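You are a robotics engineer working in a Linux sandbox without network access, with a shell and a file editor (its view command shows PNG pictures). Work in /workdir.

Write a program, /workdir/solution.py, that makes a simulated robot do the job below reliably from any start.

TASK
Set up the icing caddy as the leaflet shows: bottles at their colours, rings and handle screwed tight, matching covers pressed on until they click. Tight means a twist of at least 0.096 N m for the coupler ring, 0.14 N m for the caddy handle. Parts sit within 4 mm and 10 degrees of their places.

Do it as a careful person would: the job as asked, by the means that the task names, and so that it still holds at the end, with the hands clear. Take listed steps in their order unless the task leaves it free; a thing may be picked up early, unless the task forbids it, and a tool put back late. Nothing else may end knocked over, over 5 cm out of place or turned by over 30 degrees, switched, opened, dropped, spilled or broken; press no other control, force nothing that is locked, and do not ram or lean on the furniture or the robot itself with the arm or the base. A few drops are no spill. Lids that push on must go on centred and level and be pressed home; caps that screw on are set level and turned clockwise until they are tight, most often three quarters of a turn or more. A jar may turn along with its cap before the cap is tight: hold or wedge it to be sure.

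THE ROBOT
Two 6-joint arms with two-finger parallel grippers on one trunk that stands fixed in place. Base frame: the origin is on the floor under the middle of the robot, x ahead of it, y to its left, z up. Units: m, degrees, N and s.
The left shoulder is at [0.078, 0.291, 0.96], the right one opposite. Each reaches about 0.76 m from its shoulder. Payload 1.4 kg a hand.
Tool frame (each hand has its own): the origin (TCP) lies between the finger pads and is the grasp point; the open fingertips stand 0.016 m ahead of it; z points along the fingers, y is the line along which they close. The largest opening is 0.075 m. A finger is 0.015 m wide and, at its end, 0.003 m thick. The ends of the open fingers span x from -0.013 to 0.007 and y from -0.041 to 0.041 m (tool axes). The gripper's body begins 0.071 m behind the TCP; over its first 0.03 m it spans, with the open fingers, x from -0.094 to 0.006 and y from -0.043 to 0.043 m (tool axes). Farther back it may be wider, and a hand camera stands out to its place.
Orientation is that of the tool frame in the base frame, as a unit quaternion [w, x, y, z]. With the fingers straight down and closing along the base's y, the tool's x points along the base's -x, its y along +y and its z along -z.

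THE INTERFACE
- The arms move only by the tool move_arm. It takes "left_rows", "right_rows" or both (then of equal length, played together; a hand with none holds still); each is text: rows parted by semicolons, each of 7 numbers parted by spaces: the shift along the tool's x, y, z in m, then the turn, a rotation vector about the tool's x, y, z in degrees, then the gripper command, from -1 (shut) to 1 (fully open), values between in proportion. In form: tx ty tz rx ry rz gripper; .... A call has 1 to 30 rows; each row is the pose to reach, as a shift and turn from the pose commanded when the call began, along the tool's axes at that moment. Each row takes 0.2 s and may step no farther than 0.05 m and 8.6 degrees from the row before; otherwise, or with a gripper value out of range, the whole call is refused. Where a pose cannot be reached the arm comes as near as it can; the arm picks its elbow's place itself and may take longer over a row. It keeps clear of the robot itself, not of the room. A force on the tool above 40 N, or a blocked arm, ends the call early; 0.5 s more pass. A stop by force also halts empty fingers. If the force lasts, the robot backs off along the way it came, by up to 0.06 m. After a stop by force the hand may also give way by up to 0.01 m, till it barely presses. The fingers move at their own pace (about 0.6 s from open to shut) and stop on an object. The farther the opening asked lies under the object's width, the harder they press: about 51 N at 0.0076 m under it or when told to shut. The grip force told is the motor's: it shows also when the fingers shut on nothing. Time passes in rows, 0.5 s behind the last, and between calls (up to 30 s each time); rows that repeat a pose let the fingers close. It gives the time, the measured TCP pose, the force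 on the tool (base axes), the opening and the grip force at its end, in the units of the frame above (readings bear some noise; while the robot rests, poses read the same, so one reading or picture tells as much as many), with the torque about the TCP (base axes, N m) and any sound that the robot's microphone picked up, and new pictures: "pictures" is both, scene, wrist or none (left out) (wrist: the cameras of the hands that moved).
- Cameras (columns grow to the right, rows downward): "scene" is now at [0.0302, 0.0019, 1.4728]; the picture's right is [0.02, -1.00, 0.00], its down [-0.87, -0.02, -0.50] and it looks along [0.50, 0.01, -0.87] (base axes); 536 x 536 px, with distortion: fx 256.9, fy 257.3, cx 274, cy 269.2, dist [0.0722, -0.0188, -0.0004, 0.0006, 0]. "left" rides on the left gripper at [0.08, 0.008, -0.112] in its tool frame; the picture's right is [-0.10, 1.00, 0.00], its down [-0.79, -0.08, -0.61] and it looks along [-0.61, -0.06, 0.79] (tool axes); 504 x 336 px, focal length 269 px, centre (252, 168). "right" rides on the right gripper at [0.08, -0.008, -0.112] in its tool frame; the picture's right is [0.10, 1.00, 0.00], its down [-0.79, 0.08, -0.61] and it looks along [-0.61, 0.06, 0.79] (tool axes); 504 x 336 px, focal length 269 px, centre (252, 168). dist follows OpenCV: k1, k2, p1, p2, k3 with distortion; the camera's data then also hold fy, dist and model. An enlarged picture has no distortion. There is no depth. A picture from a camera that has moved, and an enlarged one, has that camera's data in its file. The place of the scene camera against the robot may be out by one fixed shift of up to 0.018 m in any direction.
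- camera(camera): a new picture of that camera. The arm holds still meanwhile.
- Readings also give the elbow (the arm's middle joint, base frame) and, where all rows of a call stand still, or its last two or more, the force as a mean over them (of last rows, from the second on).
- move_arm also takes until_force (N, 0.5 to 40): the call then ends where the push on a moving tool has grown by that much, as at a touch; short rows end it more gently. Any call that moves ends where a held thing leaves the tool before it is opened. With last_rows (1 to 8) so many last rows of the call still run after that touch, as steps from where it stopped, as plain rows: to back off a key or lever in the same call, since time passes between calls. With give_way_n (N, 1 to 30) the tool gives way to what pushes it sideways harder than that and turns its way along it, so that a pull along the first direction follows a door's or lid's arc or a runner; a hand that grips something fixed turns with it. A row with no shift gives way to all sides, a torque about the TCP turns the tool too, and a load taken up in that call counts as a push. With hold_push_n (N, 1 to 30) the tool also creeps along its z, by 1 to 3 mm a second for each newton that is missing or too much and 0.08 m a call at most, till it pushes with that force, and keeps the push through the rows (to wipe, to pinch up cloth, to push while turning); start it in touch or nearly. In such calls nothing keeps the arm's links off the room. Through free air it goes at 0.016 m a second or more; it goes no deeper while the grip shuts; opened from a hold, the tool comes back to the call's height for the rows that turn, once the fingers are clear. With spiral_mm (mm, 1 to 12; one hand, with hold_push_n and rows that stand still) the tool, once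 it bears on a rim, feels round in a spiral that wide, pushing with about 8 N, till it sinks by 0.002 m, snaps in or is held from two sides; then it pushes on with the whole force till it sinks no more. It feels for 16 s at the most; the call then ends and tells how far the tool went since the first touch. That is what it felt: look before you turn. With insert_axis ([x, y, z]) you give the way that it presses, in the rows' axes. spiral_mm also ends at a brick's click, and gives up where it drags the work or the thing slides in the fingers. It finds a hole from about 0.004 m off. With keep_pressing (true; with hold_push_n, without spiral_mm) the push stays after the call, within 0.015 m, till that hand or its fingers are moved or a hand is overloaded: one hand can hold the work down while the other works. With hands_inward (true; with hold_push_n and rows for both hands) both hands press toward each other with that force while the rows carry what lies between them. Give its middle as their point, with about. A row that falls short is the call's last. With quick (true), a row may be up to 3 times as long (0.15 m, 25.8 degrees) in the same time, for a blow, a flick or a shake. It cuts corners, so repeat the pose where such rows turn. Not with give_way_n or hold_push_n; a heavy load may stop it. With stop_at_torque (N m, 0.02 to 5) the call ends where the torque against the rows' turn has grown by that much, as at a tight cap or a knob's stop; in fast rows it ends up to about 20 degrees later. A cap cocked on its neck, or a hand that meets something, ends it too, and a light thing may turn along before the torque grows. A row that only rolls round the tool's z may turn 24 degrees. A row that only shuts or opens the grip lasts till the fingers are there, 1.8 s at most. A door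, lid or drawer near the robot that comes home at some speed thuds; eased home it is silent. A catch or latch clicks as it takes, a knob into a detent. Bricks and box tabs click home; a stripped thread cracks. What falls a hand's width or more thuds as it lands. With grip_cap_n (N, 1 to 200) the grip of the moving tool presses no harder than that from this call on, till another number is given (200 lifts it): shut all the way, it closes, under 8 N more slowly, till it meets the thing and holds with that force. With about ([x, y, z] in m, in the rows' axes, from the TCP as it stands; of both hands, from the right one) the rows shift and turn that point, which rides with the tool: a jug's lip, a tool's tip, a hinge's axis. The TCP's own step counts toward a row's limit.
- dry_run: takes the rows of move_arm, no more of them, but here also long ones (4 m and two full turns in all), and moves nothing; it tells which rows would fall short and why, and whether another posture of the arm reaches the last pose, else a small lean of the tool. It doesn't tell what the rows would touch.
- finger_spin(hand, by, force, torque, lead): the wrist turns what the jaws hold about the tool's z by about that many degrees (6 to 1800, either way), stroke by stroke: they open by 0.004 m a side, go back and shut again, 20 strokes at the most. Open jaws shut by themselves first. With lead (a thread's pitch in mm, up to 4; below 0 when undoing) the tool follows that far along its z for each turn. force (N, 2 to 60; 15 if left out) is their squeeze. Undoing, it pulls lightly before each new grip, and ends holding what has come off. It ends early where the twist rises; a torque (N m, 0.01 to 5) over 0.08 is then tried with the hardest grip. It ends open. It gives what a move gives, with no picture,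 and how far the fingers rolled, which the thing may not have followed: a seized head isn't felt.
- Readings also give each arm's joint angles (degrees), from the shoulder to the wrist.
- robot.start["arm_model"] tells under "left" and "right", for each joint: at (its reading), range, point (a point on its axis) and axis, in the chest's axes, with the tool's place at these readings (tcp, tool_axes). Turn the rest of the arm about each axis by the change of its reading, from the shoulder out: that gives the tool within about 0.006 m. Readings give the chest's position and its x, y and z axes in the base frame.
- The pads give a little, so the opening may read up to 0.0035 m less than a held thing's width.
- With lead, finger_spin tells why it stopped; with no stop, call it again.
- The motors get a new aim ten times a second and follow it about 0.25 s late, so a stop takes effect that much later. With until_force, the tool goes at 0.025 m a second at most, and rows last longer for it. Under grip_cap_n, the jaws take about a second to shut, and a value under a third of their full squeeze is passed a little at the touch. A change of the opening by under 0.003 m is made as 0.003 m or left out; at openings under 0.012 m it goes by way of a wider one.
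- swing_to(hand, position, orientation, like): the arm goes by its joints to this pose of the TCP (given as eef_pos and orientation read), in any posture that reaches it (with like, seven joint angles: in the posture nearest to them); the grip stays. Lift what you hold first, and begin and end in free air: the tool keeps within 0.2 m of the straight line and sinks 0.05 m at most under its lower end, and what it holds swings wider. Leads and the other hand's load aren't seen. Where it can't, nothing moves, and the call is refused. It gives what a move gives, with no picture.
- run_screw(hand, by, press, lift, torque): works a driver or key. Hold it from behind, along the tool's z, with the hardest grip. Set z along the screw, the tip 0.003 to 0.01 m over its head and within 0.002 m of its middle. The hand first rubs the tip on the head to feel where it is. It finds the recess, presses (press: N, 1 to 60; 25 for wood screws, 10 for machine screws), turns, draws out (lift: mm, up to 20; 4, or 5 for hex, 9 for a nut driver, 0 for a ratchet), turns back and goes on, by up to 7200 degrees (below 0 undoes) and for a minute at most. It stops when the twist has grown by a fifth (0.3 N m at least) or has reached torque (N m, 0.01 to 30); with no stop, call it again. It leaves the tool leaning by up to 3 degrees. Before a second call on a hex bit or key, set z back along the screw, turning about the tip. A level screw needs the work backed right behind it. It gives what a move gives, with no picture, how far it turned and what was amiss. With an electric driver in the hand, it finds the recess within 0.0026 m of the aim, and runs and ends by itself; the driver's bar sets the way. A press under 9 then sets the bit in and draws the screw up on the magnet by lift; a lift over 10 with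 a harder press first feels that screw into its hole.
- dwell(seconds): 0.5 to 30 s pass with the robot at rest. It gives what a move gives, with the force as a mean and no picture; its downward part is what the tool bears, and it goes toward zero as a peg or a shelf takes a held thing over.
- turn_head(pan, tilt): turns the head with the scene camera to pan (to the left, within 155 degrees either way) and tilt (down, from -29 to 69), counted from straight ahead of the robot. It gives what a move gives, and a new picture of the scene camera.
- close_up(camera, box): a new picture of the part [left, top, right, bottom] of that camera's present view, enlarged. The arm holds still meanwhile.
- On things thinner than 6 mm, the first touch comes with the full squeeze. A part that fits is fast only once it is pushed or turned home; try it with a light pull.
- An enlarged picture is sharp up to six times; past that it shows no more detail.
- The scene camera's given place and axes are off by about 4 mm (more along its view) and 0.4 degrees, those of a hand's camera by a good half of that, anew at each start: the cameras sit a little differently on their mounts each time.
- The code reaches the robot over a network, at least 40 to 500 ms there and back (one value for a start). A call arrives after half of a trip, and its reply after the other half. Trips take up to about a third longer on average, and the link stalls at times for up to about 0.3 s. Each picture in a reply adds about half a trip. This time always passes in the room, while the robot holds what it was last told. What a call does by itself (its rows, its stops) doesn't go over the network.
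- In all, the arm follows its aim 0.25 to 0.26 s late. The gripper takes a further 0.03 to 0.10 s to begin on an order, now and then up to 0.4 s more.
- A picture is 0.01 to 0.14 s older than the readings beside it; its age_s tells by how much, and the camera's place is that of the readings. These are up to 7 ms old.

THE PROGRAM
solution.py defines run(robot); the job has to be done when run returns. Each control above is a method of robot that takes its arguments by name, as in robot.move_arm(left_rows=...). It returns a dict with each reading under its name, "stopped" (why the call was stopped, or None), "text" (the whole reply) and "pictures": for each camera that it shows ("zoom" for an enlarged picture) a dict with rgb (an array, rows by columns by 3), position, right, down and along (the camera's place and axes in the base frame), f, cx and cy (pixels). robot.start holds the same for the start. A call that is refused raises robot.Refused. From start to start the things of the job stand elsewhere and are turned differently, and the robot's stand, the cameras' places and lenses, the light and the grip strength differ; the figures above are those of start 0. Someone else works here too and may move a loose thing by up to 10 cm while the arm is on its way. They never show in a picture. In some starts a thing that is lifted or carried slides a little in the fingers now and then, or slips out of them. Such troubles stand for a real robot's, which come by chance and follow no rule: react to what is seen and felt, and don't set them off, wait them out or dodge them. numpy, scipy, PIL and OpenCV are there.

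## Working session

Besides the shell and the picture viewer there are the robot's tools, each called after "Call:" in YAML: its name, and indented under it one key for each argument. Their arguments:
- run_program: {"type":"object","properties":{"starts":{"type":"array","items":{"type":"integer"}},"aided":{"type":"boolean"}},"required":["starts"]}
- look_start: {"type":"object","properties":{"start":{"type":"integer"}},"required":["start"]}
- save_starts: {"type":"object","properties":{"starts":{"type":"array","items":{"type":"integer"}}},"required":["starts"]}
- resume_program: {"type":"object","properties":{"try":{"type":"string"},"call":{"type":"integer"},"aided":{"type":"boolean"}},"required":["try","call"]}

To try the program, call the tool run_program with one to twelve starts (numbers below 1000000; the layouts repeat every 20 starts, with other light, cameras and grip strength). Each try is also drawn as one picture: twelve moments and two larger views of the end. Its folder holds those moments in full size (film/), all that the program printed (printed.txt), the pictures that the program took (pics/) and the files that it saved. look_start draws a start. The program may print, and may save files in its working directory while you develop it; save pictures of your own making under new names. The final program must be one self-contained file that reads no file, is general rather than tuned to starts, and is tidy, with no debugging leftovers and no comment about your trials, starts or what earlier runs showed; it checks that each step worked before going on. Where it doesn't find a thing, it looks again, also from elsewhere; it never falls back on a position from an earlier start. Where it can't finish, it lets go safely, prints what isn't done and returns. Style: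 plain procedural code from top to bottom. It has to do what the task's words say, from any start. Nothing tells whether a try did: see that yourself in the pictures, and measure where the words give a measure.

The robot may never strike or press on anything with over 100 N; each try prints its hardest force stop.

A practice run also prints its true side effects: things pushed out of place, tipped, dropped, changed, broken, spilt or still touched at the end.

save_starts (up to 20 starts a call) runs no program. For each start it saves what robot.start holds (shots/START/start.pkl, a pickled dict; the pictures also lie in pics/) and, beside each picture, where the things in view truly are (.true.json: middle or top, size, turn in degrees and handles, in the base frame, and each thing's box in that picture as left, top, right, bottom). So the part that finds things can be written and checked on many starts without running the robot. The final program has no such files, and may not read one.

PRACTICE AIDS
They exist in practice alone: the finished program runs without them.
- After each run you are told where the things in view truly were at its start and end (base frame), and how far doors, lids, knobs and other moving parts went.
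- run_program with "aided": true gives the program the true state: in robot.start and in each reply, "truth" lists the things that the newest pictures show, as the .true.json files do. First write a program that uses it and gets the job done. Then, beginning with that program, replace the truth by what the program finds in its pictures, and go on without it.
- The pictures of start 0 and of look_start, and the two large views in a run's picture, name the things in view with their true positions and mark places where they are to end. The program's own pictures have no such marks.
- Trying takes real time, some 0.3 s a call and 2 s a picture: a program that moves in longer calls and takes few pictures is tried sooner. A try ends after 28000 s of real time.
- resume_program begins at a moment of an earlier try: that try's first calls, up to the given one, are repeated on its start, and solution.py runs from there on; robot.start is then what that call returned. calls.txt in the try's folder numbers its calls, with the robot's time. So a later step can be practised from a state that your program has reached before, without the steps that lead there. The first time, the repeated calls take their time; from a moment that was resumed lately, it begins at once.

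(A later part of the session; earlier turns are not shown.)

```bash
cd /workdir; cat my/src/h_find.py my/src/i_plan.py
```

```text
# ---------------------------------------------------------------- finding the things on the table

COLOURS = ("red", "yellow", "green", "blue")
# Hue and its spread in degrees, the range of saturation, the range of brightness against the tray's.
PAINTS = {"red": (0, 14, 0.42, 1, 0.2, 9), "yellow": (50, 14, 0.53, 1, 0.2, 9), "green": (130, 35, 0.27, 1, 0.2, 9),
          "blue": (212, 25, 0.4, 1, 0.2, 9), "handle": (6, 15, 0.15, 0.7, 0, 1.25), "brush": (0, 181, -1, 0.3, 0, 0.65),
          "ring": (0, 181, -1, 2, 0, 0.8), "tip": (0, 181, -1, 2, 0, 9)}
# The tilts in degrees at which a part comes to rest.
RESTS = {"bottle": (0, 52, 64, 77, 90), "handle": (0, 82, 87, 93), "cover": (0, 90, 180), "ring": (0, 180),
         "brush": (0, 90), "tip": (0, 108)}
FOUND = 0.38


def over(fixture, points):
    local = apply(inverse(fixture.pose), points)
    return (abs(local[..., :2]) < fixture.shape.corners.max(0)[:2]).all(-1)


def ground(points):
    """The height of what lies under the points: the table, the tray or the caddy."""
    return state.table + TRAY_HEIGHT * over(state.tray, points) + CADDY_HEIGHT * over(state.caddy, points)


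def settle(shape, frame, way=UP):
    """Moves the frame along the given way till the shape rests on the ground."""
    for _ in range(2):
        points = apply(frame, shape.edges[:, :3])
        frame = shifted(frame, way / way[2] * (ground(points) - points[:, 2]).max())
    return frame


def silhouette(picture, pieces, frame, grow=0):
    mask = np.zeros(picture.lab.shape[:2], np.uint8)
    for piece in pieces:
        pixels = np.clip(project(picture, apply(frame, piece)) - 0.5, -9000, 9000)
        cv2.fillConvexPoly(mask, cv2.convexHull(np.int32(pixels * 16)), 1, shift=4)
    return (cv2.dilate if grow > 0 else cv2.erode)(mask, np.ones((3, 3)), iterations=abs(grow)) > 0


def note_white(picture):
    """Takes the tray's grey as the measure of this camera's colours."""
    bare = silhouette(picture, TRAY.pieces, state.tray.pose) & ~silhouette(picture, CADDY.pieces, state.caddy.pose)
    if bare.mean() > 0.04:
        state.white[picture.camera] = np.median(picture.rgb[bare], axis=0)


def painted(picture, paint):
    centre, spread, dull, vivid, dark, bright = PAINTS[paint]
    white = state.white.get(picture.camera, state.white["scene"])
    hue, saturation, value = cv2.split(cv2.cvtColor(picture.rgb / white, cv2.COLOR_RGB2HSV))
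    return ((abs((hue - centre + 180) % 360 - 180) < spread) & (dull < saturation) & (saturation < vivid)
            & (dark < value) & (value < bright))


def find_tray(picture):
    """Finds the tray under the caddy, and with it the brush's holder and the handle's peg."""
    centre = state.caddy.pose[:3, 3] - UP * CADDY_HEIGHT
    frames = [pose(centre, turn(UP * yaw * DEG)) for yaw in np.arange(-12, 12.1, 0.5)]
    frame = best_scans(picture, TRAY, frames, 0.08, 1)[0]
    state.tray.pose = fit([picture], TRAY, frame, doubt([5, 5, 0.01], [0.01, 0.01, 1])).pose
    state.holder.pose, state.peg.pose = state.tray.pose @ pose([HOLDER_PLACE, PEG_PLACE])


def find_fixtures():
    """Finds the tray and the leaflet, and reads the colour of each socket's label."""
    caddy = state.caddy.pose
    wide = head_look(apply(caddy, [0.15, 0, 0]), 0.42)
    find_tray(wide)
    frames = [pose((caddy[0, 3] + x, caddy[1, 3], state.table), turn(UP * yaw * DEG) @ turn([0, 30 * DEG, 0]))
              for x in (0.2, 0.24, 0.28) for yaw in range(-20, 21)]
    fits = [fit([wide], LEAFLET, frame, doubt([20, 20, 1], [0.1, 2, 3]), 6 * MM, pivot=frame[:3, 3])
            for frame in best_scans(wide, LEAFLET, frames, 0.08, 6)]
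    state.leaflet.pose = max(fits, key=lambda one: one.support).pose
    note_white(wide)
    shares = [sample(painted(wide, colour).astype(np.float32), project(wide, apply(caddy, LABELS))) for colour in COLOURS]
    state.sockets = dict(zip(COLOURS, SOCKETS[linear_sum_assignment(shares, maximize=True)[1]]))


def rest_axes(kind):
    """The ways in which a part may stand or lie."""
    count = int(150 * SHAPES[kind].size ** 0.5)
    axes = []
    for tilt in RESTS[kind]:
        rolls = range(0, 90, 15) if kind == "bottle" and not tilt else (0,)
        axes += [turn(UP * azimuth) @ turn([0, tilt * DEG, 0]) @ turn(UP * roll * DEG) for roll in rolls
                 for azimuth in np.linspace(0, 2 * np.pi, count if tilt % 180 else 1, endpoint=False)]
    return np.array(axes)


def rest_doubt(part, frame, shift):
    """How far a part at rest may be from where it is expected. A round part has no spin to find."""
    upright = abs(frame[2, 2]) > 0.999
    tilt = 0.3 if upright else shift
    return (doubt([shift, shift, 1 if upright else shift / 3], 0)
            + doubt(0, [tilt, tilt, 8 if part.kind == "bottle" else 0.1], frame[:3, :3]))


def screens(*but):
    """What may hide a part; the tray is lowered a little so that it does not hide the foot of what stands on it."""
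    return (hulls_of([one for one in everything(*but) if one.kind not in ("tray", "stand", "peg")])
            + placed(TRAY.hulls, shifted(state.tray.pose, -2.5 * MM * UP)))


def judge(picture, part, frame, shift=8):
    """Fits the part to the picture, starting at the frame, and marks it for its edges and its paint."""
    shape, eye = part.shape, picture.pose[:3, 3]
    found = fit([picture], shape, frame, rest_doubt(part, frame, shift), 5 * MM, screens(part))
    found.pose = settle(shape, found.pose, found.pivot - eye)
    found.seen = found.count / len(outline(shape, found.pose, eye))
    misses = sum(kind == part.kind and norm(point - found.pivot) < 12 * MM for kind, point in state.misses)
    found.mark = found.support * min(found.seen / 0.6, 1) * 0.8 ** misses
    if part.kind == "tip":
        found.mark *= np.interp(abs(tilt_of(found.pose) / DEG - np.array(RESTS["tip"])).min(), [2, 6], [1, 0.8])
    if part.colour or part.kind == "handle":
        mask, body = painted(picture, part.colour or part.kind), silhouette(picture, shape.pieces[:1], found.pose)
        halo = silhouette(picture, shape.pieces, found.pose, 7) & ~silhouette(picture, shape.pieces, found.pose, 3)
        found.mark *= min(mask[body].sum() / (0.6 * body.sum() + 1), 1) * (1 - mask[halo].sum() / (halo.sum() + 1))
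    return found


def unexplained(picture, part):
    """The pixels that no known thing accounts for."""
    taken = np.zeros(picture.lab.shape[:2], bool)
    for one in everything(part):
        if one.kind not in ("tray", "stand", "holder") and (one.kind, part.kind) != ("leaflet", "bottle"):
            taken |= silhouette(picture, one.shape.pieces, one.pose, 2)
    rim = np.zeros(taken.shape, np.uint8)
    for pixel in visible_edges(picture, TRAY, state.tray.pose, [])[1]:
        cv2.circle(rim, pixel.astype(int), 3, 1, -1)
    return ~taken & (rim == 0)


def guesses(picture, part, spots, radius):
    """Scores and frames of the part's best outlines round each of the spots."""
    shape, eye = part.shape, picture.pose[:3, 3]
    free = unexplained(picture, part)
    mask = painted(picture, part.colour or part.kind) & free
    near_paint = cv2.dilate(mask.astype(np.float32), np.ones((5, 5))) if part.kind != "ring" else 1
    field = edge_field(picture, 1.5) * np.float32(free * (0.35 + 0.65 * near_paint))[..., None]
    axes, results = rest_axes(part.kind), []
    for spot in spots:
        scale = picture.f / norm(spot - eye)
        left, top = np.maximum(project(picture, spot + UP * shape.size / 2) - radius * scale, 0).astype(int)
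        area = mask[top:, left:][:int(2 * radius * scale), :int(2 * radius * scale)].sum() / scale ** 2
        if area < min(0.45 * shape.size, 0.025 if part.colour else 0.011) ** 2:
            continue
        frames = pose(spot - axes @ shape.middle, axes)
        frames[:, 2, 3] += ground(spot) - apply(frames, shape.corners)[..., 2].min(1)
        results += [scan(picture, field, shape, frame, radius) for frame in frames]
    return [(score, picture, frame) for score, frame in results]


def search(part, pictures):
    """Looks for a part all over the table, leaving out what is known to be something else."""
    spots = np.mgrid[-0.24:0.34:0.08, -0.36:0.37:0.08, -0.03:0:1].reshape(3, -1).T + state.caddy.pose[:3, 3]
    offsets = np.array([abs(project(picture, spots) / picture.lab.shape[1::-1] - 0.5).max(1) for picture in pictures])
    results = []
    for index, picture in enumerate(pictures):
        results += guesses(picture, part, spots[(offsets.argmin(0) == index) & (offsets[index] < 0.55)], 0.045)
    best, tried = Record(mark=0), np.full((1, 6), np.inf)
    for _, picture, frame in sorted(results, key=lambda r: -r[0]):
        middle = apply(frame, part.shape.middle)
        key = np.r_[middle / part.shape.size * 3, frame[:3, 2] * 5]
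        on_table = (abs(apply(inverse(state.tray.pose), middle)[:2]) < [0.27, 0.38]).all()
        if on_table and len(tried) <= 24 and norm(tried - key).min() > 1:
            tried = np.vstack([tried, key])
            found = judge(picture, part, settle(part.shape, frame, middle - picture.pose[:3, 3]))
            best = max(best, found, key=lambda one: one.mark)
    return best


def track_caddy(picture, screen=()):
    """Follows the caddy, with all that sits in it, if it has been pushed."""
    before, others = state.caddy.pose, screens(state.caddy) + list(screen)
    prior = doubt([5, 5, 0.01], [0.01, 0.01, 3])
    found = fit([picture], CADDY, before, prior, 5 * MM, others)
    if found.support < 0.45:
        frames = best_scans(picture, CADDY, [before @ pose(axes=turn(UP * yaw * DEG)) for yaw in range(-30, 31, 3)], 0.11, 3)
        found = max([found] + [fit([picture], CADDY, frame, prior) for frame in frames], key=lambda one: one.support)
    say("  caddy", round(found.support, 2), found.count, (found.pose - before)[:3, 3] / MM, round(turn_vector(found.pose[:3, :3] @ before[:3, :3].T)[2] / DEG, 2))
    if found.support > 0.45:
        state.caddy.pose, change = found.pose, found.pose @ inverse(before)
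        for part in state.parts:
            if part.seat:
                part.pose, part.seat.pose = change @ part.pose, change @ part.seat.pose


def tiles():
    return [state.caddy.pose[:3, 3] + [x, y, 0] for x in (-0.12, 0.16) for y in (-0.27, 0, 0.27)]


def survey():
    """Checks in the head camera that each loose part is where it was, and looks for those that are not."""
    for arm in state.arms:
        park(arm)
    before = state.caddy.pose[:3, 3]
    track_caddy(head_look(before, 0.15))
    if norm(state.caddy.pose[:3, 3] - before) > 5 * MM:
        find_tray(head_look(before + [0.15, 0, 0], 0.42))
    picture_of = functools.cache(lambda index: head_look(tiles()[index], 0.2))
    missing = []
    for part in state.parts:
        if part.seat or part.perched:
            continue
        if part.pose is None:
            missing.append((part, None))
            continue
        found = judge(picture_of(norm(tiles() - apply(part.pose, part.shape.middle)).argmin()), part, part.pose)
        if found.mark > FOUND:
            part.pose = found.pose
        else:
            say("check", name(part), round(found.mark, 2), round(found.seen, 2))
            missing.append((part, part.pose if found.mark > 0.2 or found.seen < 0.4 else None))
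    for part, _ in missing:
        part.pose = None
    for part, faint in missing:
        found = search(part, [picture_of(index) for index in range(len(tiles()))])
        part.pose = found.pose if found.mark > FOUND + 0.1 * (faint is not None) else faint
        say("search", name(part), round(found.mark, 2), part.pose is not None and (part.pose[:3, 3], tilt_of(part.pose) // DEG))


def look_around(part):
    """Looks for a part with the hand cameras, from several places over the table."""
    best = Record(mark=0)
    for spot in tiles():
        arm, other = state.arms if spot[1] > 0 else state.arms[::-1]
        for joints in views_of(arm, spot - UP * 30 * MM, 2):
            park(other)
            travel(arm, joints)
            best = max(best, search(part, [hand_look(arm, spot - UP * 30 * MM, 0.17)]), key=lambda one: one.mark)
            say("around", name(part), round(best.mark, 2))
            if best.mark > 0.6:
                return best.pose
    if best.mark < FOUND:
        raise Trouble(f"the {name(part)} was not found")
    return best.pose


# ---------------------------------------------------------------- choosing grips

# Where a part is taken, in mm: height on its axis, width there, the pad's point that lies on the axis
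# (ahead of the TCP); then the grip's cost, and whether it serves to fit the part or only to move it about.
HOLDS = {"brush": [(58, 9.6, 4, 0, True), (58, 9.6, 12.5, 1, True)],
         "bottle": [(50, 41, 5, 0, True), (62, 41, 8, 0.7, True), (35, 41, 4, 0.7, False),
                    (18, 41, 9, 2.5, False), (92, 28.4, 6, 3, False)],
         "tip": [(13.5, 23.6, 8, 0, True), (12, 23.6, 12, 1.5, True)],
         "ring": [(10, 37.4, 10, 0, True)],
         "cover": [(27, 31, 3, 0, True), (27, 31, 8, 0.4, True), (27, 31, 12, 1.5, True),
                   (11, 31, 9, 2, False)],
         "handle": [(150, 30.6, 4, 0, True), (150, 30.6, 9, 0.7, True), (95, 15, 8, 0, False), (95, 15, 12, 1, False)]}
SPINS = pose(axes=turn(np.outer(np.arange(0, 360, 15) * DEG, UP)))
PLAY = 11 * MM
LIFT = 35 * MM
NEVER = 1e3


@functools.cache
def grips_for(kind):
    """The tool's poses in the part's frame; the fingers come at any angle in a plane through its axis."""
    shape, grips = SHAPES[kind], []

    def add(axes, height, width, depth, cost, fitting):
        tool = pose(UP * height * MM - axes @ [0.5 * MM, 0, depth * MM], axes)
        back = 32 * MM - apply(inverse(tool), shape.corners)[:, 2].min()
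        grips.append(Record(tool=tool, width=width * MM, cost=cost, fitting=fitting, back=min(back, 0.11),
                            flat=kind == "bottle" and width > 40))

    for height, width, depth, cost, fitting in HOLDS[kind]:
        for angle in range(-140, 141, 10):
            awkward = min((abs(angle) - 35) ** 2 / 1000, 1.2) + 0.7 * (angle < 0)
            add(hand_axes(0, angle * DEG), height, width, depth, cost + awkward, fitting and abs(angle) <= 70)
    if kind == "cover":
        for angle, spin, depth in itertools.product((90, -90), (0, 5, 10), (5, 11)):
            add(turn(UP * spin * DEG) @ turn([angle * DEG, 0, 0]), 20, 40, depth, 1 + depth / 10, False)
    itself = [thing(kind, shape, np.eye(4))]
    return [grip for grip in grips
            if gaps(apply(grip.tool[None], hand_skin(grip.width)), itself, floor=False).min() > -1.5 * MM]


def backed(tools, distance):
    return tools @ pose(-np.multiply.outer(distance, UP))


def stances(arm, grips, frame, lift, things=None):
    """The cost of each grip at each spin round a part; without things only reach and the ground count."""
    tools = frame @ SPINS @ np.array([grip.tool for grip in grips])[:, None]
    square = np.arange(len(SPINS)) % (len(SPINS) // 4) == 0
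    downward = (tools[..., 2, 2] < -0.25) & (abs(tools[..., 2, 1]) < 0.55)
    rows, columns = np.nonzero(downward & np.array([square | (not grip.flat) for grip in grips]))
    here = tools[rows, columns]
    ways = np.stack([here, shifted(here, UP * lift), backed(here, np.array([grip.back for grip in grips])[rows])])
    joints, margin = joints_for(arm, ways)
    margin = margin.min(0)
    cost = (2 * np.exp(-margin / (6 * DEG)) + 0.3 * (joints[0, :, 5] / (90 * DEG)) ** 2
            + 0.5 * (joints[0, :, 4] / (60 * DEG) - 1.5) ** 2 + 4 * here[:, 2, 1] ** 2)
    room = np.where(margin > 3 * DEG, FAR, -FAR)
    widths = np.array([grip.width for grip in grips])[rows]
    for width in np.unique(widths):
        which = np.flatnonzero((widths == width) & (room > 0))
        skin = hand_skin(width + PLAY)
        heights = here[which, 2, :3] @ skin.T + here[which, 2, 3:] - 0.02 * norm(skin)
        over_ground = heights.min(1) - (ground(frame[:3, 3]) if things is None else state.table)
        room[which] = np.where(over_ground > 0, over_ground, -FAR)
        which = which[over_ground > 0]
        if things is not None and len(which):
            room[which] = things_room(arm, ways[:, which], joints[:, which], width + PLAY, things)
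    costs = np.full(tools.shape[:2], NEVER)
    costs[rows, columns] = np.where(room > -5 * MM, cost + 2.5 * np.exp(-room / (2 * MM)), NEVER)
    return costs, tools


def things_room(arm, ways, joints, opening, things):
    """The clearance on the way in and out. Fixed things must stay clear; loose ones may be brushed at a cost."""
    loose = [one for one in things if one.kind in SHAPES and one.seat is None]
    fixed = [one for one in things if not any(one is other for other in loose)]
    tools = np.concatenate([ways, pose((ways[:1, :, :3, 3] + ways[2:, :, :3, 3]) / 2, ways[0, :, :3, :3])])
    firm, soft = (hand_room(tools.reshape(-1, 4, 4), opening, group).reshape(4, -1).min(0) for group in (fixed, loose))
    firm = np.minimum(firm, arm_room(arm, joints.reshape(-1, 6), things).reshape(3, -1).min(0))
    return np.where(firm > 0.5 * MM, np.minimum(firm, soft), -FAR)


def free_frames(part):
    """Poses on free ground in which the part could be put down, standing or lying."""
    things = [one for one in everything(part) if one.kind != "tray"]
    grid = np.mgrid[-0.22:0.2:0.02, -0.33:0.34:0.02, 0:1].reshape(3, -1).T + state.caddy.pose[:3, 3]
    grid[:, 2] = ground(grid)
    frames = []
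    for tilt in {"ring": (0,), "tip": (0, 108), "handle": (86.5,), "brush": (90,)}.get(part.kind, (0, 90)):
        radius = part.shape.size if tilt else part.shape.corners[:, 0].max()
        rim = in_plane(np.linspace(0, 2 * np.pi, 16), np.full(16, np.pi / 2))
        even = (ground(grid[:, None] + rim * (radius + 5 * MM)) == grid[:, 2:]).all(1)
        around = grid[:, None] + np.vstack([rim * radius, rim * (radius + 25 * MM), rim * radius / 2]) + UP * 10 * MM
        room = np.where(even, gaps(around, things, floor=False).min(1), -1)
        for _ in range(8):
            spot = grid[(room - 0.02 * abs(grid[:, 0] - 0.36)).argmax()]
            if room.max() < -12 * MM:
                break
            room[norm(grid - spot) < 0.09] = -1
            for azimuth in range(0, 360, 30) if tilt else (0, 30, 60) if part.kind == "bottle" else (0,):
                axes = turn(UP * azimuth * DEG) @ turn([0, tilt * DEG, 0])
                frames.append(settle(part.shape, pose(spot - axes @ part.shape.middle, axes)))
    return frames


def free_turns(arm, grips, part, frame):
    """For each grip and spin, how far the hand can go clockwise round the part from there."""
    near = [Record(tool=grip.tool, width=grip.width + 3 * MM, back=5 * MM, flat=False) for grip in grips]
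    free = stances(arm, near, frame, 5 * MM, everything(part))[0] < 2.2
    steps = np.cumprod([np.roll(free, k, axis=1) for k in range(len(SPINS))], axis=0).sum(0)
    return (steps - 1) * 2 * np.pi / len(SPINS)


def view_room(arm, tools, point):
    """How far the hand and the forearm stay from the head camera's line of sight to the point."""
    eye = (state.head_error @ camera_pose(state.head))[:3, 3]
    elbow, end = links(arm.sign, joints_for(arm, tools)[0])[1:3]
    forearm = np.linspace(elbow, end, 8, axis=1) + arm.model[18:]
    wrist = apply(tools, np.array([[-TOOL_OFFSET, 0, -TOOL_LENGTH]]))
    hand, limb = (norm(np.cross(points - eye, unit(point - eye))).min(1)
                  for points in (apply(tools, hand_skin(30 * MM)), np.concatenate([forearm, wrist], 1)))
    return np.minimum(hand, limb - 50 * MM)


def taking_costs(arm, grips, frame, things):
    """As stances, where a part lies. A lying part may also be taken askew: the fingers turn it straight."""
    results = [stances(arm, grips, frame, LIFT, things)]
    if 60 * DEG < tilt_of(frame) < 120 * DEG:
        wide = [Record(**{**vars(grip), "width": grip.width + 12 * MM}) for grip in grips]
        for skew in (-22 * DEG, 22 * DEG):
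            pivot = apply(frame, UP * np.median([grip.tool[2, 3] for grip in grips]))
            costs, tools = stances(arm, wide, turned(frame, UP * skew, pivot), LIFT, things)
            results.append((costs + 3, tools))
    return [np.concatenate(column, axis=1) for column in zip(*results)]


def fitting_costs(arm, grips, part, seat):
    """As stances, at the seat. The handle's foot has to stay in sight of the head camera."""
    costs, tools = stances(arm, grips, seat.pose, seat.lift, everything(part))
    costs[[not grip.fitting for grip in grips]] = NEVER
    if part.kind == "handle":
        room = view_room(arm, tools[costs < NEVER], apply(seat.pose, UP * 20 * MM))
        costs[costs < NEVER] += np.where(room > 18 * MM, 0, NEVER)
    return costs, tools


def failures(part, arm, grip):
    return sum(side == arm.side and tool[:3, 2] @ grip.tool[:3, 2] > 0.95 for side, tool in part.failed)


def plan(part, seat):
    """The first leg of the cheapest way to the seat, with stops on the table where the grip has to change."""
    grips, things = grips_for(part.kind), everything(part)
    frames, exact = [part.pose, seat.pose], [True, True]

    def rate(index):
        results = [taking_costs(arm, grips, part.pose, things) if index == 0 else
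                   fitting_costs(arm, grips, part, seat) if index == 1 else
                   stances(arm, grips, frames[index], LIFT, things if exact[index] else None) for arm in state.arms]
        return np.array([costs for costs, _ in results]), results[0][1]

    rated = [rate(0), rate(1)]
    penalty = np.array([3 + grip.cost + 1.5 * failures(part, arm, grip) for arm in state.arms for grip in grips])
    while True:
        best = np.array([costs.min(2).ravel() for costs, _ in rated], np.float32)
        legs = np.array([(row + penalty + best).min(1) for row in best])
        total, before = dijkstra(legs, indices=1, return_predecessors=True)
        path = [0]
        while path[-1] != 1:
            path.append(before[path[-1]])
        rough = [index for index in path if not exact[index]]
        if len(frames) == 2 and total[0] > 8 and (more := free_frames(part)):
            frames, exact = frames + more, exact + [False] * len(more)
            rated += [rate(index) for index in range(2, len(frames))]
        elif total[0] >= NEVER:
            raise Trouble(f"no grip reaches the {name(part)}")
        elif rough:
            exact[rough[0]] = True
            rated[rough[0]] = rate(rough[0])
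        else:
            break
    side, index = divmod((best[0] + penalty + best[path[1]]).argmin(), len(grips))
    pick, put = (rated[k][1][index, rated[k][0][side, index].argmin()] for k in path[:2])
    say("PLAN", name(part), state.arms[side].side, round(np.arctan2(grips[index].tool[0, 2], -grips[index].tool[2, 2]) / DEG), round(total[0], 1), len(path) - 1, joints_for(state.arms[side], pick)[0] // DEG, joints_for(state.arms[side], put)[0] // DEG)
    return Record(arm=state.arms[side], grip=grips[index], pick=pick, put=put, frame=frames[path[1]], last=path[1] == 1)


def present_grip(arm):
    return Record(tool=inverse(arm.grip), width=arm.hold.width, back=arm.hold.back, flat=arm.hold.flat)


def spare_place(arm):
    """The tool's pose and the part's, for putting the held part down as it lies in the fingers."""
    grips, frames = [present_grip(arm)], free_frames(arm.held)
    for drop in np.array([0, 5, 10, 20]) * MM:
        raised = sorted((shifted(frame, UP * drop) for frame in frames),
                        key=lambda frame: stances(arm, grips, frame, LIFT)[0].min())
        for frame in raised[:20]:
            costs, tools = stances(arm, grips, frame, LIFT, everything())
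            if costs.min() < 6:
                return tools[0, costs.argmin()], frame
    raise Trouble(f"there is no place to put the {name(arm.held)} down")
```

```bash
cd /workdir; cat my/src/j_hand.py
```

```text
# ---------------------------------------------------------------- taking and putting

GRIP_FORCE = 35


def set_fingers(arm, opening, force=GRIP_FORCE):
    arm.opening = opening
    send(arm, arm.aim[None], grip_cap_n=force)


def opening_for(tools, width, part):
    """The opening with most room on both sides of the fingers."""
    openings = np.minimum(width + np.array([20, 16, 12, 9, 6]) * MM, 75 * MM)
    things = everything(part)
    rooms = [min(hand_room(tools, opening, things, floor=False).min() + 1 * MM, (opening - width) / 2) for opening in openings]
    return openings[np.argmax(np.round(rooms, 3))]


def sight_part(arm, part):
    """Looks at a part with the hand camera. Gives its pose as this hand finds it."""
    shape, others = part.shape, screens(part)
    picture = hand_look(arm, apply(part.pose, shape.middle), shape.size + 20 * MM)
    frames = [part.pose] + best_scans(picture, shape, [part.pose], 12 * MM, 1, others=others)
    prior = rest_doubt(part, part.pose, 3) + doubt([0, 0, 2], 0)
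    found = max((fit([picture], shape, part.pose, prior, 4 * MM, others, start=frame) for frame in frames),
                key=lambda one: one.support)
    note(picture, [(part.shape, found.pose)], "part")
    say("  part", name(part), round(found.support, 2), found.count, (found.pivot - apply(part.pose, part.shape.middle)) / MM, turn_vector(found.pose[:3, :3] @ part.pose[:3, :3].T) / DEG)
    if found.count < 20:
        raise Trouble(f"the {name(part)} is hidden from the hand's camera")
    if found.support < 0.42:
        state.misses.append((part.kind, apply(part.pose, shape.middle)))
        part.pose, part.perched = part.pose if part.seat else None, False
        raise Trouble(f"the {name(part)} is not where it was")
    return found.pose


def off_ground(tool, opening, margin):
    """The tool's pose, raised where the hand would come nearer to the ground than the margin."""
    skin = apply(tool, hand_skin(opening))
    return shifted(tool, UP * max((ground(skin) - skin[:, 2]).max() + margin, 0))


def approach(arm, part, tool, grip):
    """Brings the open fingers round the part, after a close look at it. Gives the part's pose."""
    set_fingers(arm, opening_for(line(backed(tool, grip.back), tool, 20 * MM), grip.width, part))
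    travel(arm, joints_for(arm, backed(tool, grip.back))[0])
    frame = sight_part(arm, part)
    rise = (apply(frame, part.shape.middle) - apply(part.pose, part.shape.middle))[2]
    tool = off_ground(frame @ inverse(part.pose) @ tool, arm.opening, rise + 1.5 * MM)
    arm.retreat = backed(tool, grip.back)
    reach(arm, tool, 1.5 * MM)
    return frame


def squeeze(arm, part, width, force=GRIP_FORCE):
    set_fingers(arm, 0, force)
    say("  width", round(arm.width / MM, 1), round(width / MM, 1))
    if not -5 * MM < arm.width - width < 4 * MM:
        raise Trouble(f"the fingers did not get the {name(part)}")


def centred(shape, grip):
    """The part's pose in the tool's frame, once the fingers have pushed it into the middle between them."""
    by_ends = abs(grip[1, 2]) > 0.7
    across = grip[:3, :3] @ unit(grip[1, :3] * ([0, 0, 1] if by_ends else [1, 1, 0]))
    point = apply(grip, shape.middle if by_ends else UP * np.clip(inverse(grip)[2, 3], 0, shape.height))
    return shifted(turned(grip, between(across, np.array([0, 1, 0])), point), [0, -point[1], 0])


def pick(part, leg):
    arm = leg.arm
    frame = approach(arm, part, leg.pick, leg.grip)
    grip = centred(part.shape, inverse(tool_of(arm)) @ frame)
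    squeeze(arm, part, leg.grip.width)
    arm.held, arm.hold, arm.grip, arm.retreat, part.perched = part, leg.grip, grip, None, False
    glide(arm, shifted(tool_of(arm), UP * LIFT), fade=False)


def held_pose(arm):
    return tool_of(arm) @ arm.grip


def sight_held(arm, picture):
    """Measures how the part lies in the fingers: it can slide and turn between them, but hardly sideways."""
    part, tool = arm.held, tool_of(arm)
    expected = tool @ arm.grip
    fits = []
    for angle in (0, 10, -10, 22, -22, 40, -40):
        prior = doubt([2 + abs(angle), 0.7, 2 + abs(angle)], [0.7, 2 + abs(angle), 0.7], tool[:3, :3])
        start = turned(expected, tool[:3, 1] * angle * DEG, tool[:3, 3])
        start = best_scans(picture, part.shape, [start], 10 * MM, 1)[0] if angle else start
        fits.append(fit([picture], part.shape, expected, prior, 4 * MM, screens(), tool[:3, 3], start))
        if fits[0].support > 0.55:
            break
    found = max(fits, key=lambda one: one.support)
    change = inverse(tool) @ found.pose @ inverse(arm.grip)
    say("  held", round(found.support, 2), found.count, len(fits), change[:3, 3] / MM, turn_vector(change[:3, :3]) / DEG)
    if found.support > 0.3:
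        arm.grip = inverse(tool) @ found.pose
    return found.pose


def aligned(frame, goal, square):
    """The goal, spun about its axis to come nearest to the frame; a square part only by quarter turns."""
    near = turn(between(frame[:3, 2], goal[:3, 2])) @ frame[:3, :3]
    spin = turn_vector(goal[:3, :3].T @ near)[2]
    return goal @ pose(axes=turn(UP * (np.round(spin / (np.pi / 2)) * np.pi / 2 if square else spin)))


def let_go(arm):
    """Opens the fingers, at first only a little so that a round part cannot roll off, and draws them out."""
    part, tool, width = arm.held, tool_of(arm), arm.width + 1 * MM
    part.pose = held_pose(arm)
    way = line(tool, backed(tool, arm.hold.back), 20 * MM)
    arm.held, arm.retreat = None, way[-1]
    if tilt_of(part.pose) > 45 * DEG:
        set_fingers(arm, width + 4 * MM)
        state.robot.dwell(seconds=2)
    set_fingers(arm, opening_for(way, width, part))
    withdraw(arm)


def withdraw(arm):
    """Takes the hand out the way it came, as far as the arm can follow."""
    way = line(tool_of(arm), arm.retreat, 6 * MM)
    arm.retreat, arm.push = None, np.zeros(3)
    within = np.cumprod(joints_for(arm, shifted(way, arm.trim))[1] > -2 * DEG) > 0
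    if within.any():
        trace(arm, way[within])


def put_down(arm, tool, frame):
    """Puts the held part on the ground, to be taken anew with another grip."""
    part = arm.held
    travel(arm, joints_for(arm, shifted(tool, UP * LIFT))[0])
    picture = hand_look(arm, apply(held_pose(arm), part.shape.middle), part.shape.size + 15 * MM)
    sight_held(arm, picture)
    note(picture, [(part.shape, held_pose(arm))], "held")
    tool = settle(part.shape, aligned(held_pose(arm), frame, arm.hold.flat)) @ inverse(arm.grip)
    tool = off_ground(tool, arm.width, 0)
    reach(arm, shifted(tool, UP * 6 * MM), 2 * MM)
    glide(arm, tool, 2 * MM, push=-UP * 0.8)
    say("  put", (tool_of(arm) - tool)[:3, 3] / MM)
    let_go(arm)
    part.pose = settle(part.shape, part.pose)


# ---------------------------------------------------------------- fitting a part

# Where a part is tried, from the place seen: along the camera's line of sight, which is the less sure, and across.
NUDGES = np.array([[-0.7, 0], [-2.5, 0], [1.3, 0], [-0.7, 1.3], [-0.7, -1.3], [-4, 0]]) * MM


def joined(things):
    """Several things as one shape, in the world frame."""
    edges = [np.column_stack([apply(one.pose, one.shape.edges[:, :3]),
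                              (one.shape.edges[:, 3:12].reshape(-1, 3) @ one.pose[:3, :3].T).reshape(-1, 9),
                              one.shape.edges[:, 12]]) for one in things]
    return Record(edges=np.vstack(edges), hulls=hulls_of(things))


def find_seat(picture, seat, part, frame):
    """The seat's pose in a picture, by what it is made of; the part at the frame hides some of that."""
    mouth = apply(seat.pose, UP * seat.depth)
    others = screens(part, *seat.base) + placed(part.shape.hulls, frame)
    found = fit([picture], joined(seat.base), np.eye(4), doubt(2, 0.4), 3.5 * MM, others, mouth)
    note(picture, [(part.shape, frame), (joined(seat.base), found.pose)], "seat")
    say("  seat", round(found.support, 2), found.count, (found.pivot - mouth) / MM)
    return shifted(seat.pose, found.pivot - mouth if found.support > 0.3 else np.zeros(3))


def sight_seat(arm, seat):
    """Sees the held part and its seat in one picture. Gives the pose that the part is to reach."""
    part, mouth = arm.held, apply(seat.pose, UP * seat.depth)
    between_both = (held_pose(arm)[:3, 3] + mouth) / 2 + UP * min(part.shape.height, 0.06) / 4
    picture = hand_look(arm, between_both, seat.view)
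    sight_held(arm, picture)
    return aligned(held_pose(arm), find_seat(picture, seat, part, held_pose(arm)), arm.hold.flat)


def lower(arm, goal, height, force=0):
    """Takes the held part straight to a height over its goal. Gives the height that it has reached."""
    glide(arm, shifted(goal, UP * height) @ inverse(arm.grip), 2 * MM, push=-UP * force)
    say("  lower", round(height / MM, 1), force, (held_pose(arm) - goal)[:3, 3] / MM)
    return held_pose(arm)[2, 3] - goal[2, 3]


def insert(arm, tool, seat):
    """Sets the held part on its seat, by sight first and then by feel. Gives its pose there."""
    travel(arm, joints_for(arm, shifted(tool, UP * seat.lift))[0])
    hover = seat.depth + 5 * MM
    away = unit((seat.pose[:3, 3] - apply(tool, CAMERA_PLACE)) * [1, 1, 0])
    for nudge in NUDGES @ [away, np.cross(UP, away)]:
        for _ in range(2):
            goal = shifted(sight_seat(arm, seat), nudge)
            if hand_room((goal @ inverse(arm.grip))[None], arm.width + 4 * MM, everything())[0] < -2 * MM:
                raise Trouble(f"the {name(arm.held)} lies badly in the fingers")
            arm.retreat = shifted(goal, UP * seat.lift) @ inverse(arm.grip)
            reach(arm, shifted(goal, UP * hover) @ inverse(arm.grip))
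        entered = lower(arm, goal, seat.depth - 6 * MM) < seat.depth - 2.5 * MM
        if entered and any(abs(lower(arm, goal, 0, force)) < 3 * MM for force in (1.5, 4)):
            return goal
        lower(arm, goal, hover)
    raise Trouble(f"the {name(arm.held)} does not go on its seat")


def foot_offset(arm, height):
    """How far the held handle's foot is from the stud's axis, by the head camera, if it is at that height."""
    shape, frame = arm.held.shape, held_pose(arm)
    picture = head_look(state.caddy.pose[:3, 3] + UP * 30 * MM, 0.06)
    track_caddy(picture, placed(shape.hulls, frame))
    stud, others, frame[2, 3] = state.caddy.pose[:3, 3], screens(), height
    fits = [fit([picture], shape, frame, doubt([8, 8, 0.05], 0.7), 3 * MM, others, frame[:3, 3], start)
            for start in [frame] + best_scans(picture, shape, [frame], 15 * MM, 1, others=others)]
    found = max(fits, key=lambda one: one.support)
    note(picture, [(shape, found.pose)], "foot")
    say("  foot", round(found.support, 2), found.count, (found.pivot - stud) / MM, (found.pivot - frame[:3, 3]) / MM, between(UP, found.pose[:3, 2]) / DEG)
    if found.support < 0.35:
        raise Trouble("the handle's foot cannot be seen")
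    return (found.pivot - stud) * [1, 1, 0]


def mount(arm, tool, seat):
    """Puts the handle over the stud. When it lands on the stud's top instead, the aim is set right by that miss."""
    travel(arm, joints_for(arm, shifted(tool, UP * seat.lift))[0])
    floor, jitter = seat.pose[2, 3], np.random.default_rng(0)
    for attempt in range(21):
        if attempt % 7 == 0:
            sight_held(arm, hand_look(arm, apply(tool_of(arm), arm.grip[:3, 3] / 3), seat.view))
            goal = aligned(held_pose(arm), seat.pose, False)
            arm.retreat = shifted(goal, UP * seat.lift) @ inverse(arm.grip)
            reach(arm, shifted(goal, UP * (seat.depth + 12 * MM)) @ inverse(arm.grip))
            foot = held_pose(arm)[:3, 3]
            goal = shifted(goal, (foot - goal[:3, 3]) * [1, 1, 0] - foot_offset(arm, foot[2]))
        lower(arm, goal, seat.depth + 6 * MM)
        sunk = lower(arm, goal, seat.depth - 2 * MM, 0.6) < seat.depth - 3 * MM
        if sunk:
            lower(arm, goal, 0, 2)
        miss = foot_offset(arm, floor if sunk else floor + seat.depth)
        if sunk and norm(miss) < 3 * MM:
            return goal
        caught = lower(arm, goal, seat.depth + 6 * MM) < seat.depth - 3 * MM
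        if caught:
            lower(arm, goal, 0, 1)
            return goal
        scatter = jitter.normal(0, 0.1 * MM * (attempt % 7), 3) * [1, 1, 0]
        goal = shifted(goal, scatter - 0.65 * miss / max(norm(miss) / (6 * MM), 1))
    raise Trouble("the handle does not go on the stud")


def press(arm, goal):
    """Presses the held cover harder and harder, till it clicks."""
    for force in range(8, 33, 4):
        if not state.clicks:
            lower(arm, goal, 0, force)
    lower(arm, goal, 0, 1)
    if not state.clicks:
        raise Trouble(f"the {name(arm.held)} does not click")


def sits(picture, part, seat):
    """Whether the picture shows the part upright on its seat. Gives also the part's pose, if it is seen."""
    expected = aligned(part.pose, find_seat(picture, seat, part, part.pose), False)
    fits = [fit([picture], part.shape, expected, doubt(2, 3), 4 * MM, screens(part), start=start)
            for start in (expected, part.pose)]
    found = max(fits, key=lambda one: one.support)
    offset = found.pivot - apply(expected, part.shape.middle)
    note(picture, [(part.shape, found.pose)], "sits")
    say("  sits", picture.camera, round(found.support, 2), found.count, offset / MM, round(tilt_of(found.pose) / DEG, 1))
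    if found.support < 0.47:
        return False, None
    return norm(offset) < 3.5 * MM and tilt_of(found.pose) < 8 * DEG, found.pose


def book(part, seat):
    part.seat, part.pose, part.perched, part.fast, part.failed = seat, seat.pose, False, not seat.thread, []


def check_seated(arm, part, seat):
    """Books the part as seated if either camera shows it so; else it counts as loose again."""
    middle, half = apply(part.pose, part.shape.middle), part.shape.size + 25 * MM
    good, frame = sits(hand_look(arm, middle, half), part, seat)
    if not good:
        park(arm)
        good = sits(head_look(middle, half), part, seat)[0]
    if not good:
        part.pose, part.perched = frame, frame is not None
        raise Trouble(f"the {name(part)} does not sit in its place")
    book(part, seat)


def confirm(part):
    """Checks that a part which only rests on its seat is still there."""
    middle, seat = apply(part.pose, part.shape.middle), part.seat
    if not sits(head_look(middle, 0.06), part, seat)[0]:
        arm = state.arms[int(middle[1] < 0)]
        travel(arm, views_of(arm, middle, 1)[0])
        part.seat = None
        check_seated(arm, part, seat)
        park(arm)


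# ---------------------------------------------------------------- screwing

def spun(frame, spin):
    return frame @ pose(axes=turn(UP * spin))


def orbit(arm, frame, tool, start, end, sink=0, **options):
    """Carries the tool, given in the frame, round that frame's axis from one spin to another."""
    share = np.linspace(0, 1, int(abs(end - start) / (7 * DEG)) + 2)[1:, None]
    trace(arm, frame @ pose(-UP * sink * share, turn(UP * (start + share * (end - start)))) @ tool, **options)


def best_stroke(part):
    """The arm and the grip with the longest stroke round the part, and the spins at which it begins and ends."""
    grips = [grip for grip in grips_for(part.kind) if grip.fitting and grip.cost < 1.3 and grip.tool[0, 2] > -0.01]
    spans = np.array([free_turns(arm, grips, part, part.pose) for arm in state.arms])
    costs = np.array([[[grip.cost + failures(part, arm, grip)] for grip in grips] for arm in state.arms])
    merits = np.where(spans > 0, np.minimum(spans, 200 * DEG) - 30 * DEG * costs, -NEVER)
    if merits.max() <= -NEVER:
        raise Trouble(f"there is no room to turn the {name(part)}")
    side, index, spin = np.unravel_index(merits.argmax(), spans.shape)
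    first = spin * 2 * np.pi / len(SPINS)
    return state.arms[side], grips[index], first, first - spans[side, index, spin]


def stroke(arm, frame, tool, start, end, thread, push):
    """Turns clockwise in short pieces, till the twist rises or the fingers slide off. Gives the spin reached."""
    spins = np.linspace(start, end, int((start - end) / (13.9 * DEG)) + 2)
    lead = thread.pitch / (2 * np.pi)
    for before, after in zip(spins, spins[1:]):
        orbit(arm, shifted(frame, UP * lead * (before - start)), tool, before, after, lead * (before - after),
              push=-UP * push, fade=False)
        astray = (tool_of(arm) - spun(frame, after) @ tool)[:2, 3]
        say("   twist", round(after / DEG), arm.torque[2], astray / MM)
        if arm.torque[2] > thread.twist or norm(astray) > 6 * MM:
            break
    return after


def sight_height(arm, part, frame):
    """Where the screwed part is, as this hand finds it, and how high it still is over its tight place."""
    picture = hand_look(arm, apply(frame, UP * max(part.shape.height - 30 * MM, 0)), 45 * MM)
    home = shifted(part.seat.pose, -UP * part.seat.thread.length)
    if part.kind == "ring":
        home = shifted(find_seat(picture, part.seat, part, frame), -UP * part.seat.thread.length)
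    found = fit([picture], part.shape, frame, doubt([1, 1, 3], 0.3), 4 * MM, screens(part))
    note(picture, [(part.shape, found.pose)], "height")
    say("  height", round(found.support, 2), found.count, (found.pose - frame)[:3, 3] / MM, round((found.pose - home)[2, 3] / MM, 1))
    if found.support > 0.4:
        frame = shifted(frame, UP * (found.pose - frame)[2, 3])
    return frame, (frame - home)[2, 3]


def screw(part):
    """Turns the part on its thread till two strokes have met the twist of a tight part at the thread's end."""
    thread = part.seat.thread
    arm, grip, first, last = best_stroke(part)
    say("SCREW", name(part), arm.side, round(np.arcsin(grip.tool[0, 2]) / DEG), round((first - last) / DEG))
    park(state.arms[arm is state.arms[0]])
    part.failed.append((arm.side, grip.tool))
    spin, swept = (first + last) / 2, 0
    frame = approach(arm, part, spun(part.pose, spin) @ grip.tool, grip)
    opening = min(arm.opening, grip.width + 14 * MM)
    for _ in range(int(2 * (thread.length / thread.pitch + 1) * 2 * np.pi / max(first - last, 45 * DEG))):
        squeeze(arm, part, grip.width, thread.squeeze)
        arm.retreat = None
        starting = swept < np.pi and len(part.failed) == 1
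        reached = stroke(arm, frame, grip.tool, spin, last, thread, 1.5 * starting)
        rose, swept = arm.torque[2] > thread.twist, swept + spin - reached
        if starting:
            glide(arm, tool_of(arm))
        frame = shifted(frame, UP * thread.pitch * (reached - spin) / (2 * np.pi))
        set_fingers(arm, opening)
        spin = (first + last) / 2 if reached > last + 20 * DEG or rose else first
        orbit(arm, frame, grip.tool, reached, spin)
        arm.retreat = backed(tool_of(arm), grip.back)
        frame, height = sight_height(arm, part, frame)
        part.pose = shifted(part.seat.pose, UP * np.clip(height - thread.length, -thread.length, 0))
        part.rises += rose and height < thread.slack
        tell(part)
        if part.rises >= 2:
            part.pose, part.fast = shifted(part.seat.pose, -UP * thread.length), True
            break
    withdraw(arm)
    if not part.fast:
        raise Trouble(f"the {name(part)} is not tight yet")
```

```bash
cd /workdir; cat my/src/k_job.py; cat my/dbg.py; cat my/build.sh
```

```text
# ---------------------------------------------------------------- the job

# In mm: how high a part's foot is over the caddy's top when it is set on, how deep it goes in or over,
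# from how high it is brought, and half of what a picture of it takes in.
SEATS = {"brush": (-24.5, 24.5, 38, 70), "bottle": (-24.5, 24.5, 38, 90), "tip": (75.8, 10.4, 25, 40),
         "ring": (73.7, 40, 54, 45), "cover": (82, 31.7, 46, 50), "handle": (4.2, 10, 131, 100)}
# The squeeze lets the fingers slip well before a thread would strip; the twist is the reading of a tight part.
THREADS = {"ring": Record(length=10 * MM, pitch=3.3 * MM, slack=3 * MM, squeeze=17, twist=0.21),
           "handle": Record(length=4.2 * MM, pitch=1 * MM, slack=4.5 * MM, squeeze=26, twist=0.28)}


def seat_for(kind, colour):
    height, depth, lift, view = np.array(SEATS[kind]) * MM
    spot = state.sockets[colour] if colour else BRUSH_HOLE * (kind == "brush")
    stack = [part for part in state.parts if colour and part.seat and part.seat.colour == colour]
    return Record(colour=colour, base=stack or [state.caddy], pose=state.caddy.pose @ pose(spot + UP * height),
                  depth=depth, lift=lift, view=view, thread=THREADS.get(kind))


def seated(kind, colour):
    return next((part for part in state.parts if part.kind == kind and part.seat and part.seat.colour == colour), None)


def choose(kind, colour):
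    """The loose part of this kind that is easiest to take."""
    parts = [part for part in state.parts if part.kind == kind and part.colour in (None, colour) and not part.seat]
    if all(part.pose is None for part in parts):
        parts[0].pose = look_around(parts[0])
    return min((part for part in parts if part.pose is not None),
               key=lambda part: (not part.perched, len(part.failed), tilt_of(part.pose) > 0.3, part.pose[0, 3]))


def landed(part, seat):
    """Looks whether a part that left the fingers has fallen on its seat."""
    part.pose = seat.pose
    good, frame = sits(head_look(apply(seat.pose, part.shape.middle), part.shape.size), part, seat)
    part.pose, part.perched = frame, frame is not None
    if good and (part.kind != "cover" or state.clicks):
        book(part, seat)
    return part.seat is not None


def bring(kind, colour):
    """Takes a part and fits it, or else puts it down so that it can be taken with a better grip."""
    survey()
    if kind == "ring":
        confirm(seated("tip", colour))
    seat, slipped, state.slipped = seat_for(kind, colour), state.slipped, None
    if slipped and slipped.pose is None and landed(slipped, seat):
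        return
    part = choose(kind, colour)
    leg = plan(part, seat)
    arm = leg.arm
    park(state.arms[arm is state.arms[0]])
    part.failed.append((arm.side, leg.grip.tool))
    pick(part, leg)
    state.clicks = 0
    if leg.last:
        goal = (mount if kind == "handle" else insert)(arm, leg.put, seat)
        if kind == "cover":
            press(arm, goal)
        let_go(arm)
        check_seated(arm, part, seat_for(kind, colour))
        tell(part)
    else:
        put_down(arm, leg.put, leg.frame)
        part.failed.pop()


def recover():
    """Leaves both hands empty and clear of the work."""
    for arm in state.arms:
        arm.push = np.zeros(3)
        if not arm.held and arm.opening < arm.width:
            set_fingers(arm, min(arm.width + 14 * MM, 75 * MM))
        if arm.retreat is not None:
            withdraw(arm)
        if arm.held:
            put_down(arm, *spare_place(arm))


def attempt(action, *arguments):
    """Runs an action from a clear start. Tells whether it went through."""
    try:
        recover()
        action(*arguments)
        return True
    except (Trouble, state.robot.Refused) as trouble:
        print(f"Setback: {trouble}.")
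        return False


def insist(action, *arguments):
    return any(attempt(action, *arguments) for _ in range(4))


def finished(step):
    part = seated(*step)
    return part is not None and part.fast


def park_both():
    for arm in state.arms:
        park(arm)


def prepare(robot):
    """Finds the things and learns the arms' errors. Tells whether that worked."""
    state.robot, state.clicks, state.slipped, state.table = robot, 0, None, 0.76
    state.parts, state.misses, state.white = [], [], {}
    state.arms = [make_arm(robot.start, side) for side in SIDES]
    state.caddy, state.tray, state.leaflet, state.holder, state.peg = state.fixtures = [
        thing("caddy", CADDY), thing("tray", TRAY), thing("leaflet", LEAFLET), thing("holder", HOLDER), thing("peg", PEG)]
    state.fixtures.append(thing("stand", STAND, pose((-0.035, 0, 0.91))))
    if not (insist(park_both) and insist(find_caddy) and insist(find_fixtures)):
        return False
    state.parts = [thing(kind, SHAPES[kind], colour=colour) for kind in ("bottle", "cover") for colour in COLOURS]
    state.parts += [thing(kind, SHAPES[kind]) for kind in ["handle", "brush"] + ["tip"] * 4 + ["ring"] * 4]
    return insist(survey) and all(insist(calibrate, arm) for arm in state.arms)


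def steps():
    """The leaflet's steps. Far sockets come first, and of those the one across from where such parts lie."""
    out = [("brush", None)]
    for kind in ("bottle", "tip", "ring", "cover"):
        side = np.sign(sum((part.pose - state.caddy.pose)[1, 3] for part in state.parts
                           if part.kind == kind and part.pose is not None))
        out += [(kind, colour) for colour in sorted(COLOURS, key=lambda one: state.sockets[one] @ [-2, side, 0])]
    return out + [("handle", None)]


def work():
    """Goes through the steps. Within one kind of part, a place that gives trouble waits for the others."""
    tries = dict.fromkeys(steps(), 0)
    while todo := [step for step in tries if not finished(step)]:
        step = min((step for step in todo if step[0] == todo[0][0]), key=lambda step: tries[step] // 5)
        if tries[step] == 15:
            break
        tries[step] += 1
        checkpoint(*step)
        if seated(*step):
            attempt(screw, seated(*step))
        else:
            attempt(bring, *step)
    insist(park_both)
    names = [f"{kind} at {colour}" if colour else kind for kind, colour in todo]
    print("Not done: " + ", ".join(names) if todo else "Done.")


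def run(robot):
    if prepare(robot):
        work()
    else:
        print("Not done: nothing is set up, as the caddy could not be found or measured.")

# ======== development only
import pickle, time, traceback
np.set_printoptions(precision=2, suppress=True, linewidth=200)
_print = print
def print(*a):
    with open('say.txt', 'a') as f: _print(*a, file=f)
    if str(a[0]).startswith(('Done', 'Not done', 'real time')): _print(*a)
class Logged:
    def __init__(s, robot):
        s.r = robot; s.start = robot.start; s.Refused = robot.Refused; s.log = [('start', {}, s.strip(robot.start))]; s.truth = robot.start.get('truth'); s.last = robot.start; s.waited = 0
    def strip(s, r):
        r = dict(r)
        if 'pictures' in r: r['pictures'] = {k: {**v, 'rgb': cv2.imencode('.png', v['rgb'])[1]} for k, v in r['pictures'].items()}
        return r
    def __getattr__(s, name):
        def call(**k):
            t = time.time()
            try: r = getattr(s.r, name)(**k)
            except s.Refused as e:
                s.log.append((name, k, {'refused': str(e)})); print('REFUSED', name, e); raise
            s.waited += time.time() - t
            s.log.append((name, k, s.strip(r)))
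            if 't' in r: s.last = r
            if r.get('truth') is not None: s.truth = r['truth']
            if r.get('stopped') or any('out of reach' in key for key in r): print(f'  [{len(s.log)-1}] STOP', r.get('stopped'), [key for key in r if 'reach' in key])
            for key in r:
                if 'sound' in key or 'micro' in key or 'heard' in key: print(f'  [{len(s.log)-1}]', key, r[key])
            return r
        return call
def say(*a): print(f'[{len(state.robot.log)-1}]', *a)
_run = run
def run(robot):
    logged = robot if type(robot).__name__ == 'Replay' else Logged(robot); t = time.time()
    try:
        if 'experiment' in globals(): experiment(logged)
        elif resumed(logged): work()
        else: _run(logged)
    except Exception: print(traceback.format_exc()[-1500:])
    finally:
        print('real time', round(time.time() - t), 'robot', round(logged.waited), 'calls', len(logged.log), 'sim', logged.last['t'])
        if logged is not robot: pickle.dump(logged.log, open('log.pkl', 'wb'))
import base64, os, zlib
RESUMES = None
def checkpoint(*label):
    r = state.robot
    if type(r).__name__ == 'Replay': return
    d = {k: v for k, v in state.__dict__.items() if k != 'robot'}
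    os.makedirs('ck', exist_ok=True); n = len(r.log) - 1 + getattr(state, 'offset', 0)
    pickle.dump(d, open(f'ck/{n}.pkl', 'wb')); print(f'=== CHECKPOINT {n}', *label, 't', round(r.last['t']))
def resumed(robot):
    if RESUMES is None or robot.start['t'] < 1: return False
    RESUME = RESUMES[min(RESUMES, key=lambda t: abs(t - robot.start['t']))]
    state.__dict__.update(pickle.loads(zlib.decompress(base64.b64decode(RESUME[1])))); state.robot = robot; state.offset = RESUME[0]
    for p in state.parts: p.shape = SHAPES[p.kind]
    return True
def note(picture, items, label):
    im = cv2.resize((np.clip(picture.rgb, 0, 1) ** 0.8 * 255).astype(np.uint8)[..., ::-1], None, fx=1.5, fy=1.5, interpolation=cv2.INTER_CUBIC)
    for (shape, frame), col in zip(items, [(255, 0, 255), (255, 255, 0), (0, 255, 0)]):
        for u, v in (visible_edges(picture, shape, frame, [])[1] * 1.5).astype(int): im[max(v - 1, 0):v + 1, max(u - 1, 0):u + 1] = col
    os.makedirs('dbg', exist_ok=True); n = len(state.robot.log) - 1
    cv2.imwrite(f'dbg/{n:04d}_{label}.jpg', im)
    pickle.dump((picture.pose, picture.blockers, [f for s, f in items]), open(f'dbg/{n:04d}_{label}.pkl', 'wb'))
def tell(part):
    held = [a for a in state.arms if a.held is part]; mid = apply(held_pose(held[0]) if held else part.pose, part.shape.middle)
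    say('   TRUTH', [(t['centre'], t['yaw'], t['tilt']) for t in state.robot.truth or [] if t['name'].endswith(part.kind) and norm(np.array(t['centre']) - mid) < 0.04], 'believed', (mid / MM).round())
_attempt = attempt
def attempt(action, *arguments):
    try: return _attempt(action, *arguments)
    except Exception:
        print('EXCEPTION', traceback.format_exc()[-1200:]); state.crashes = getattr(state, 'crashes', 0) + 1
        if state.crashes > 3: raise
        return False
#!/bin/bash
# build.sh            -> final program; build.sh dbg -> with logging; build.sh x1 -> experiment my/x1.py with logging
cd /workdir
if [ -z "$1" ]; then cat my/src/*.py | grep -vE '^\s*(say|note|tell|checkpoint)\(' | sed -e :a -e '/^\n*$/{$d;N;ba' -e '}' > solution.py
elif [ "$1" = dbg ]; then cat my/src/*.py my/dbg.py > solution.py
else cat my/src/*.py my/$1.py my/dbg.py > solution.py; fi
python3 my/lint.py; wc -l solution.py
```

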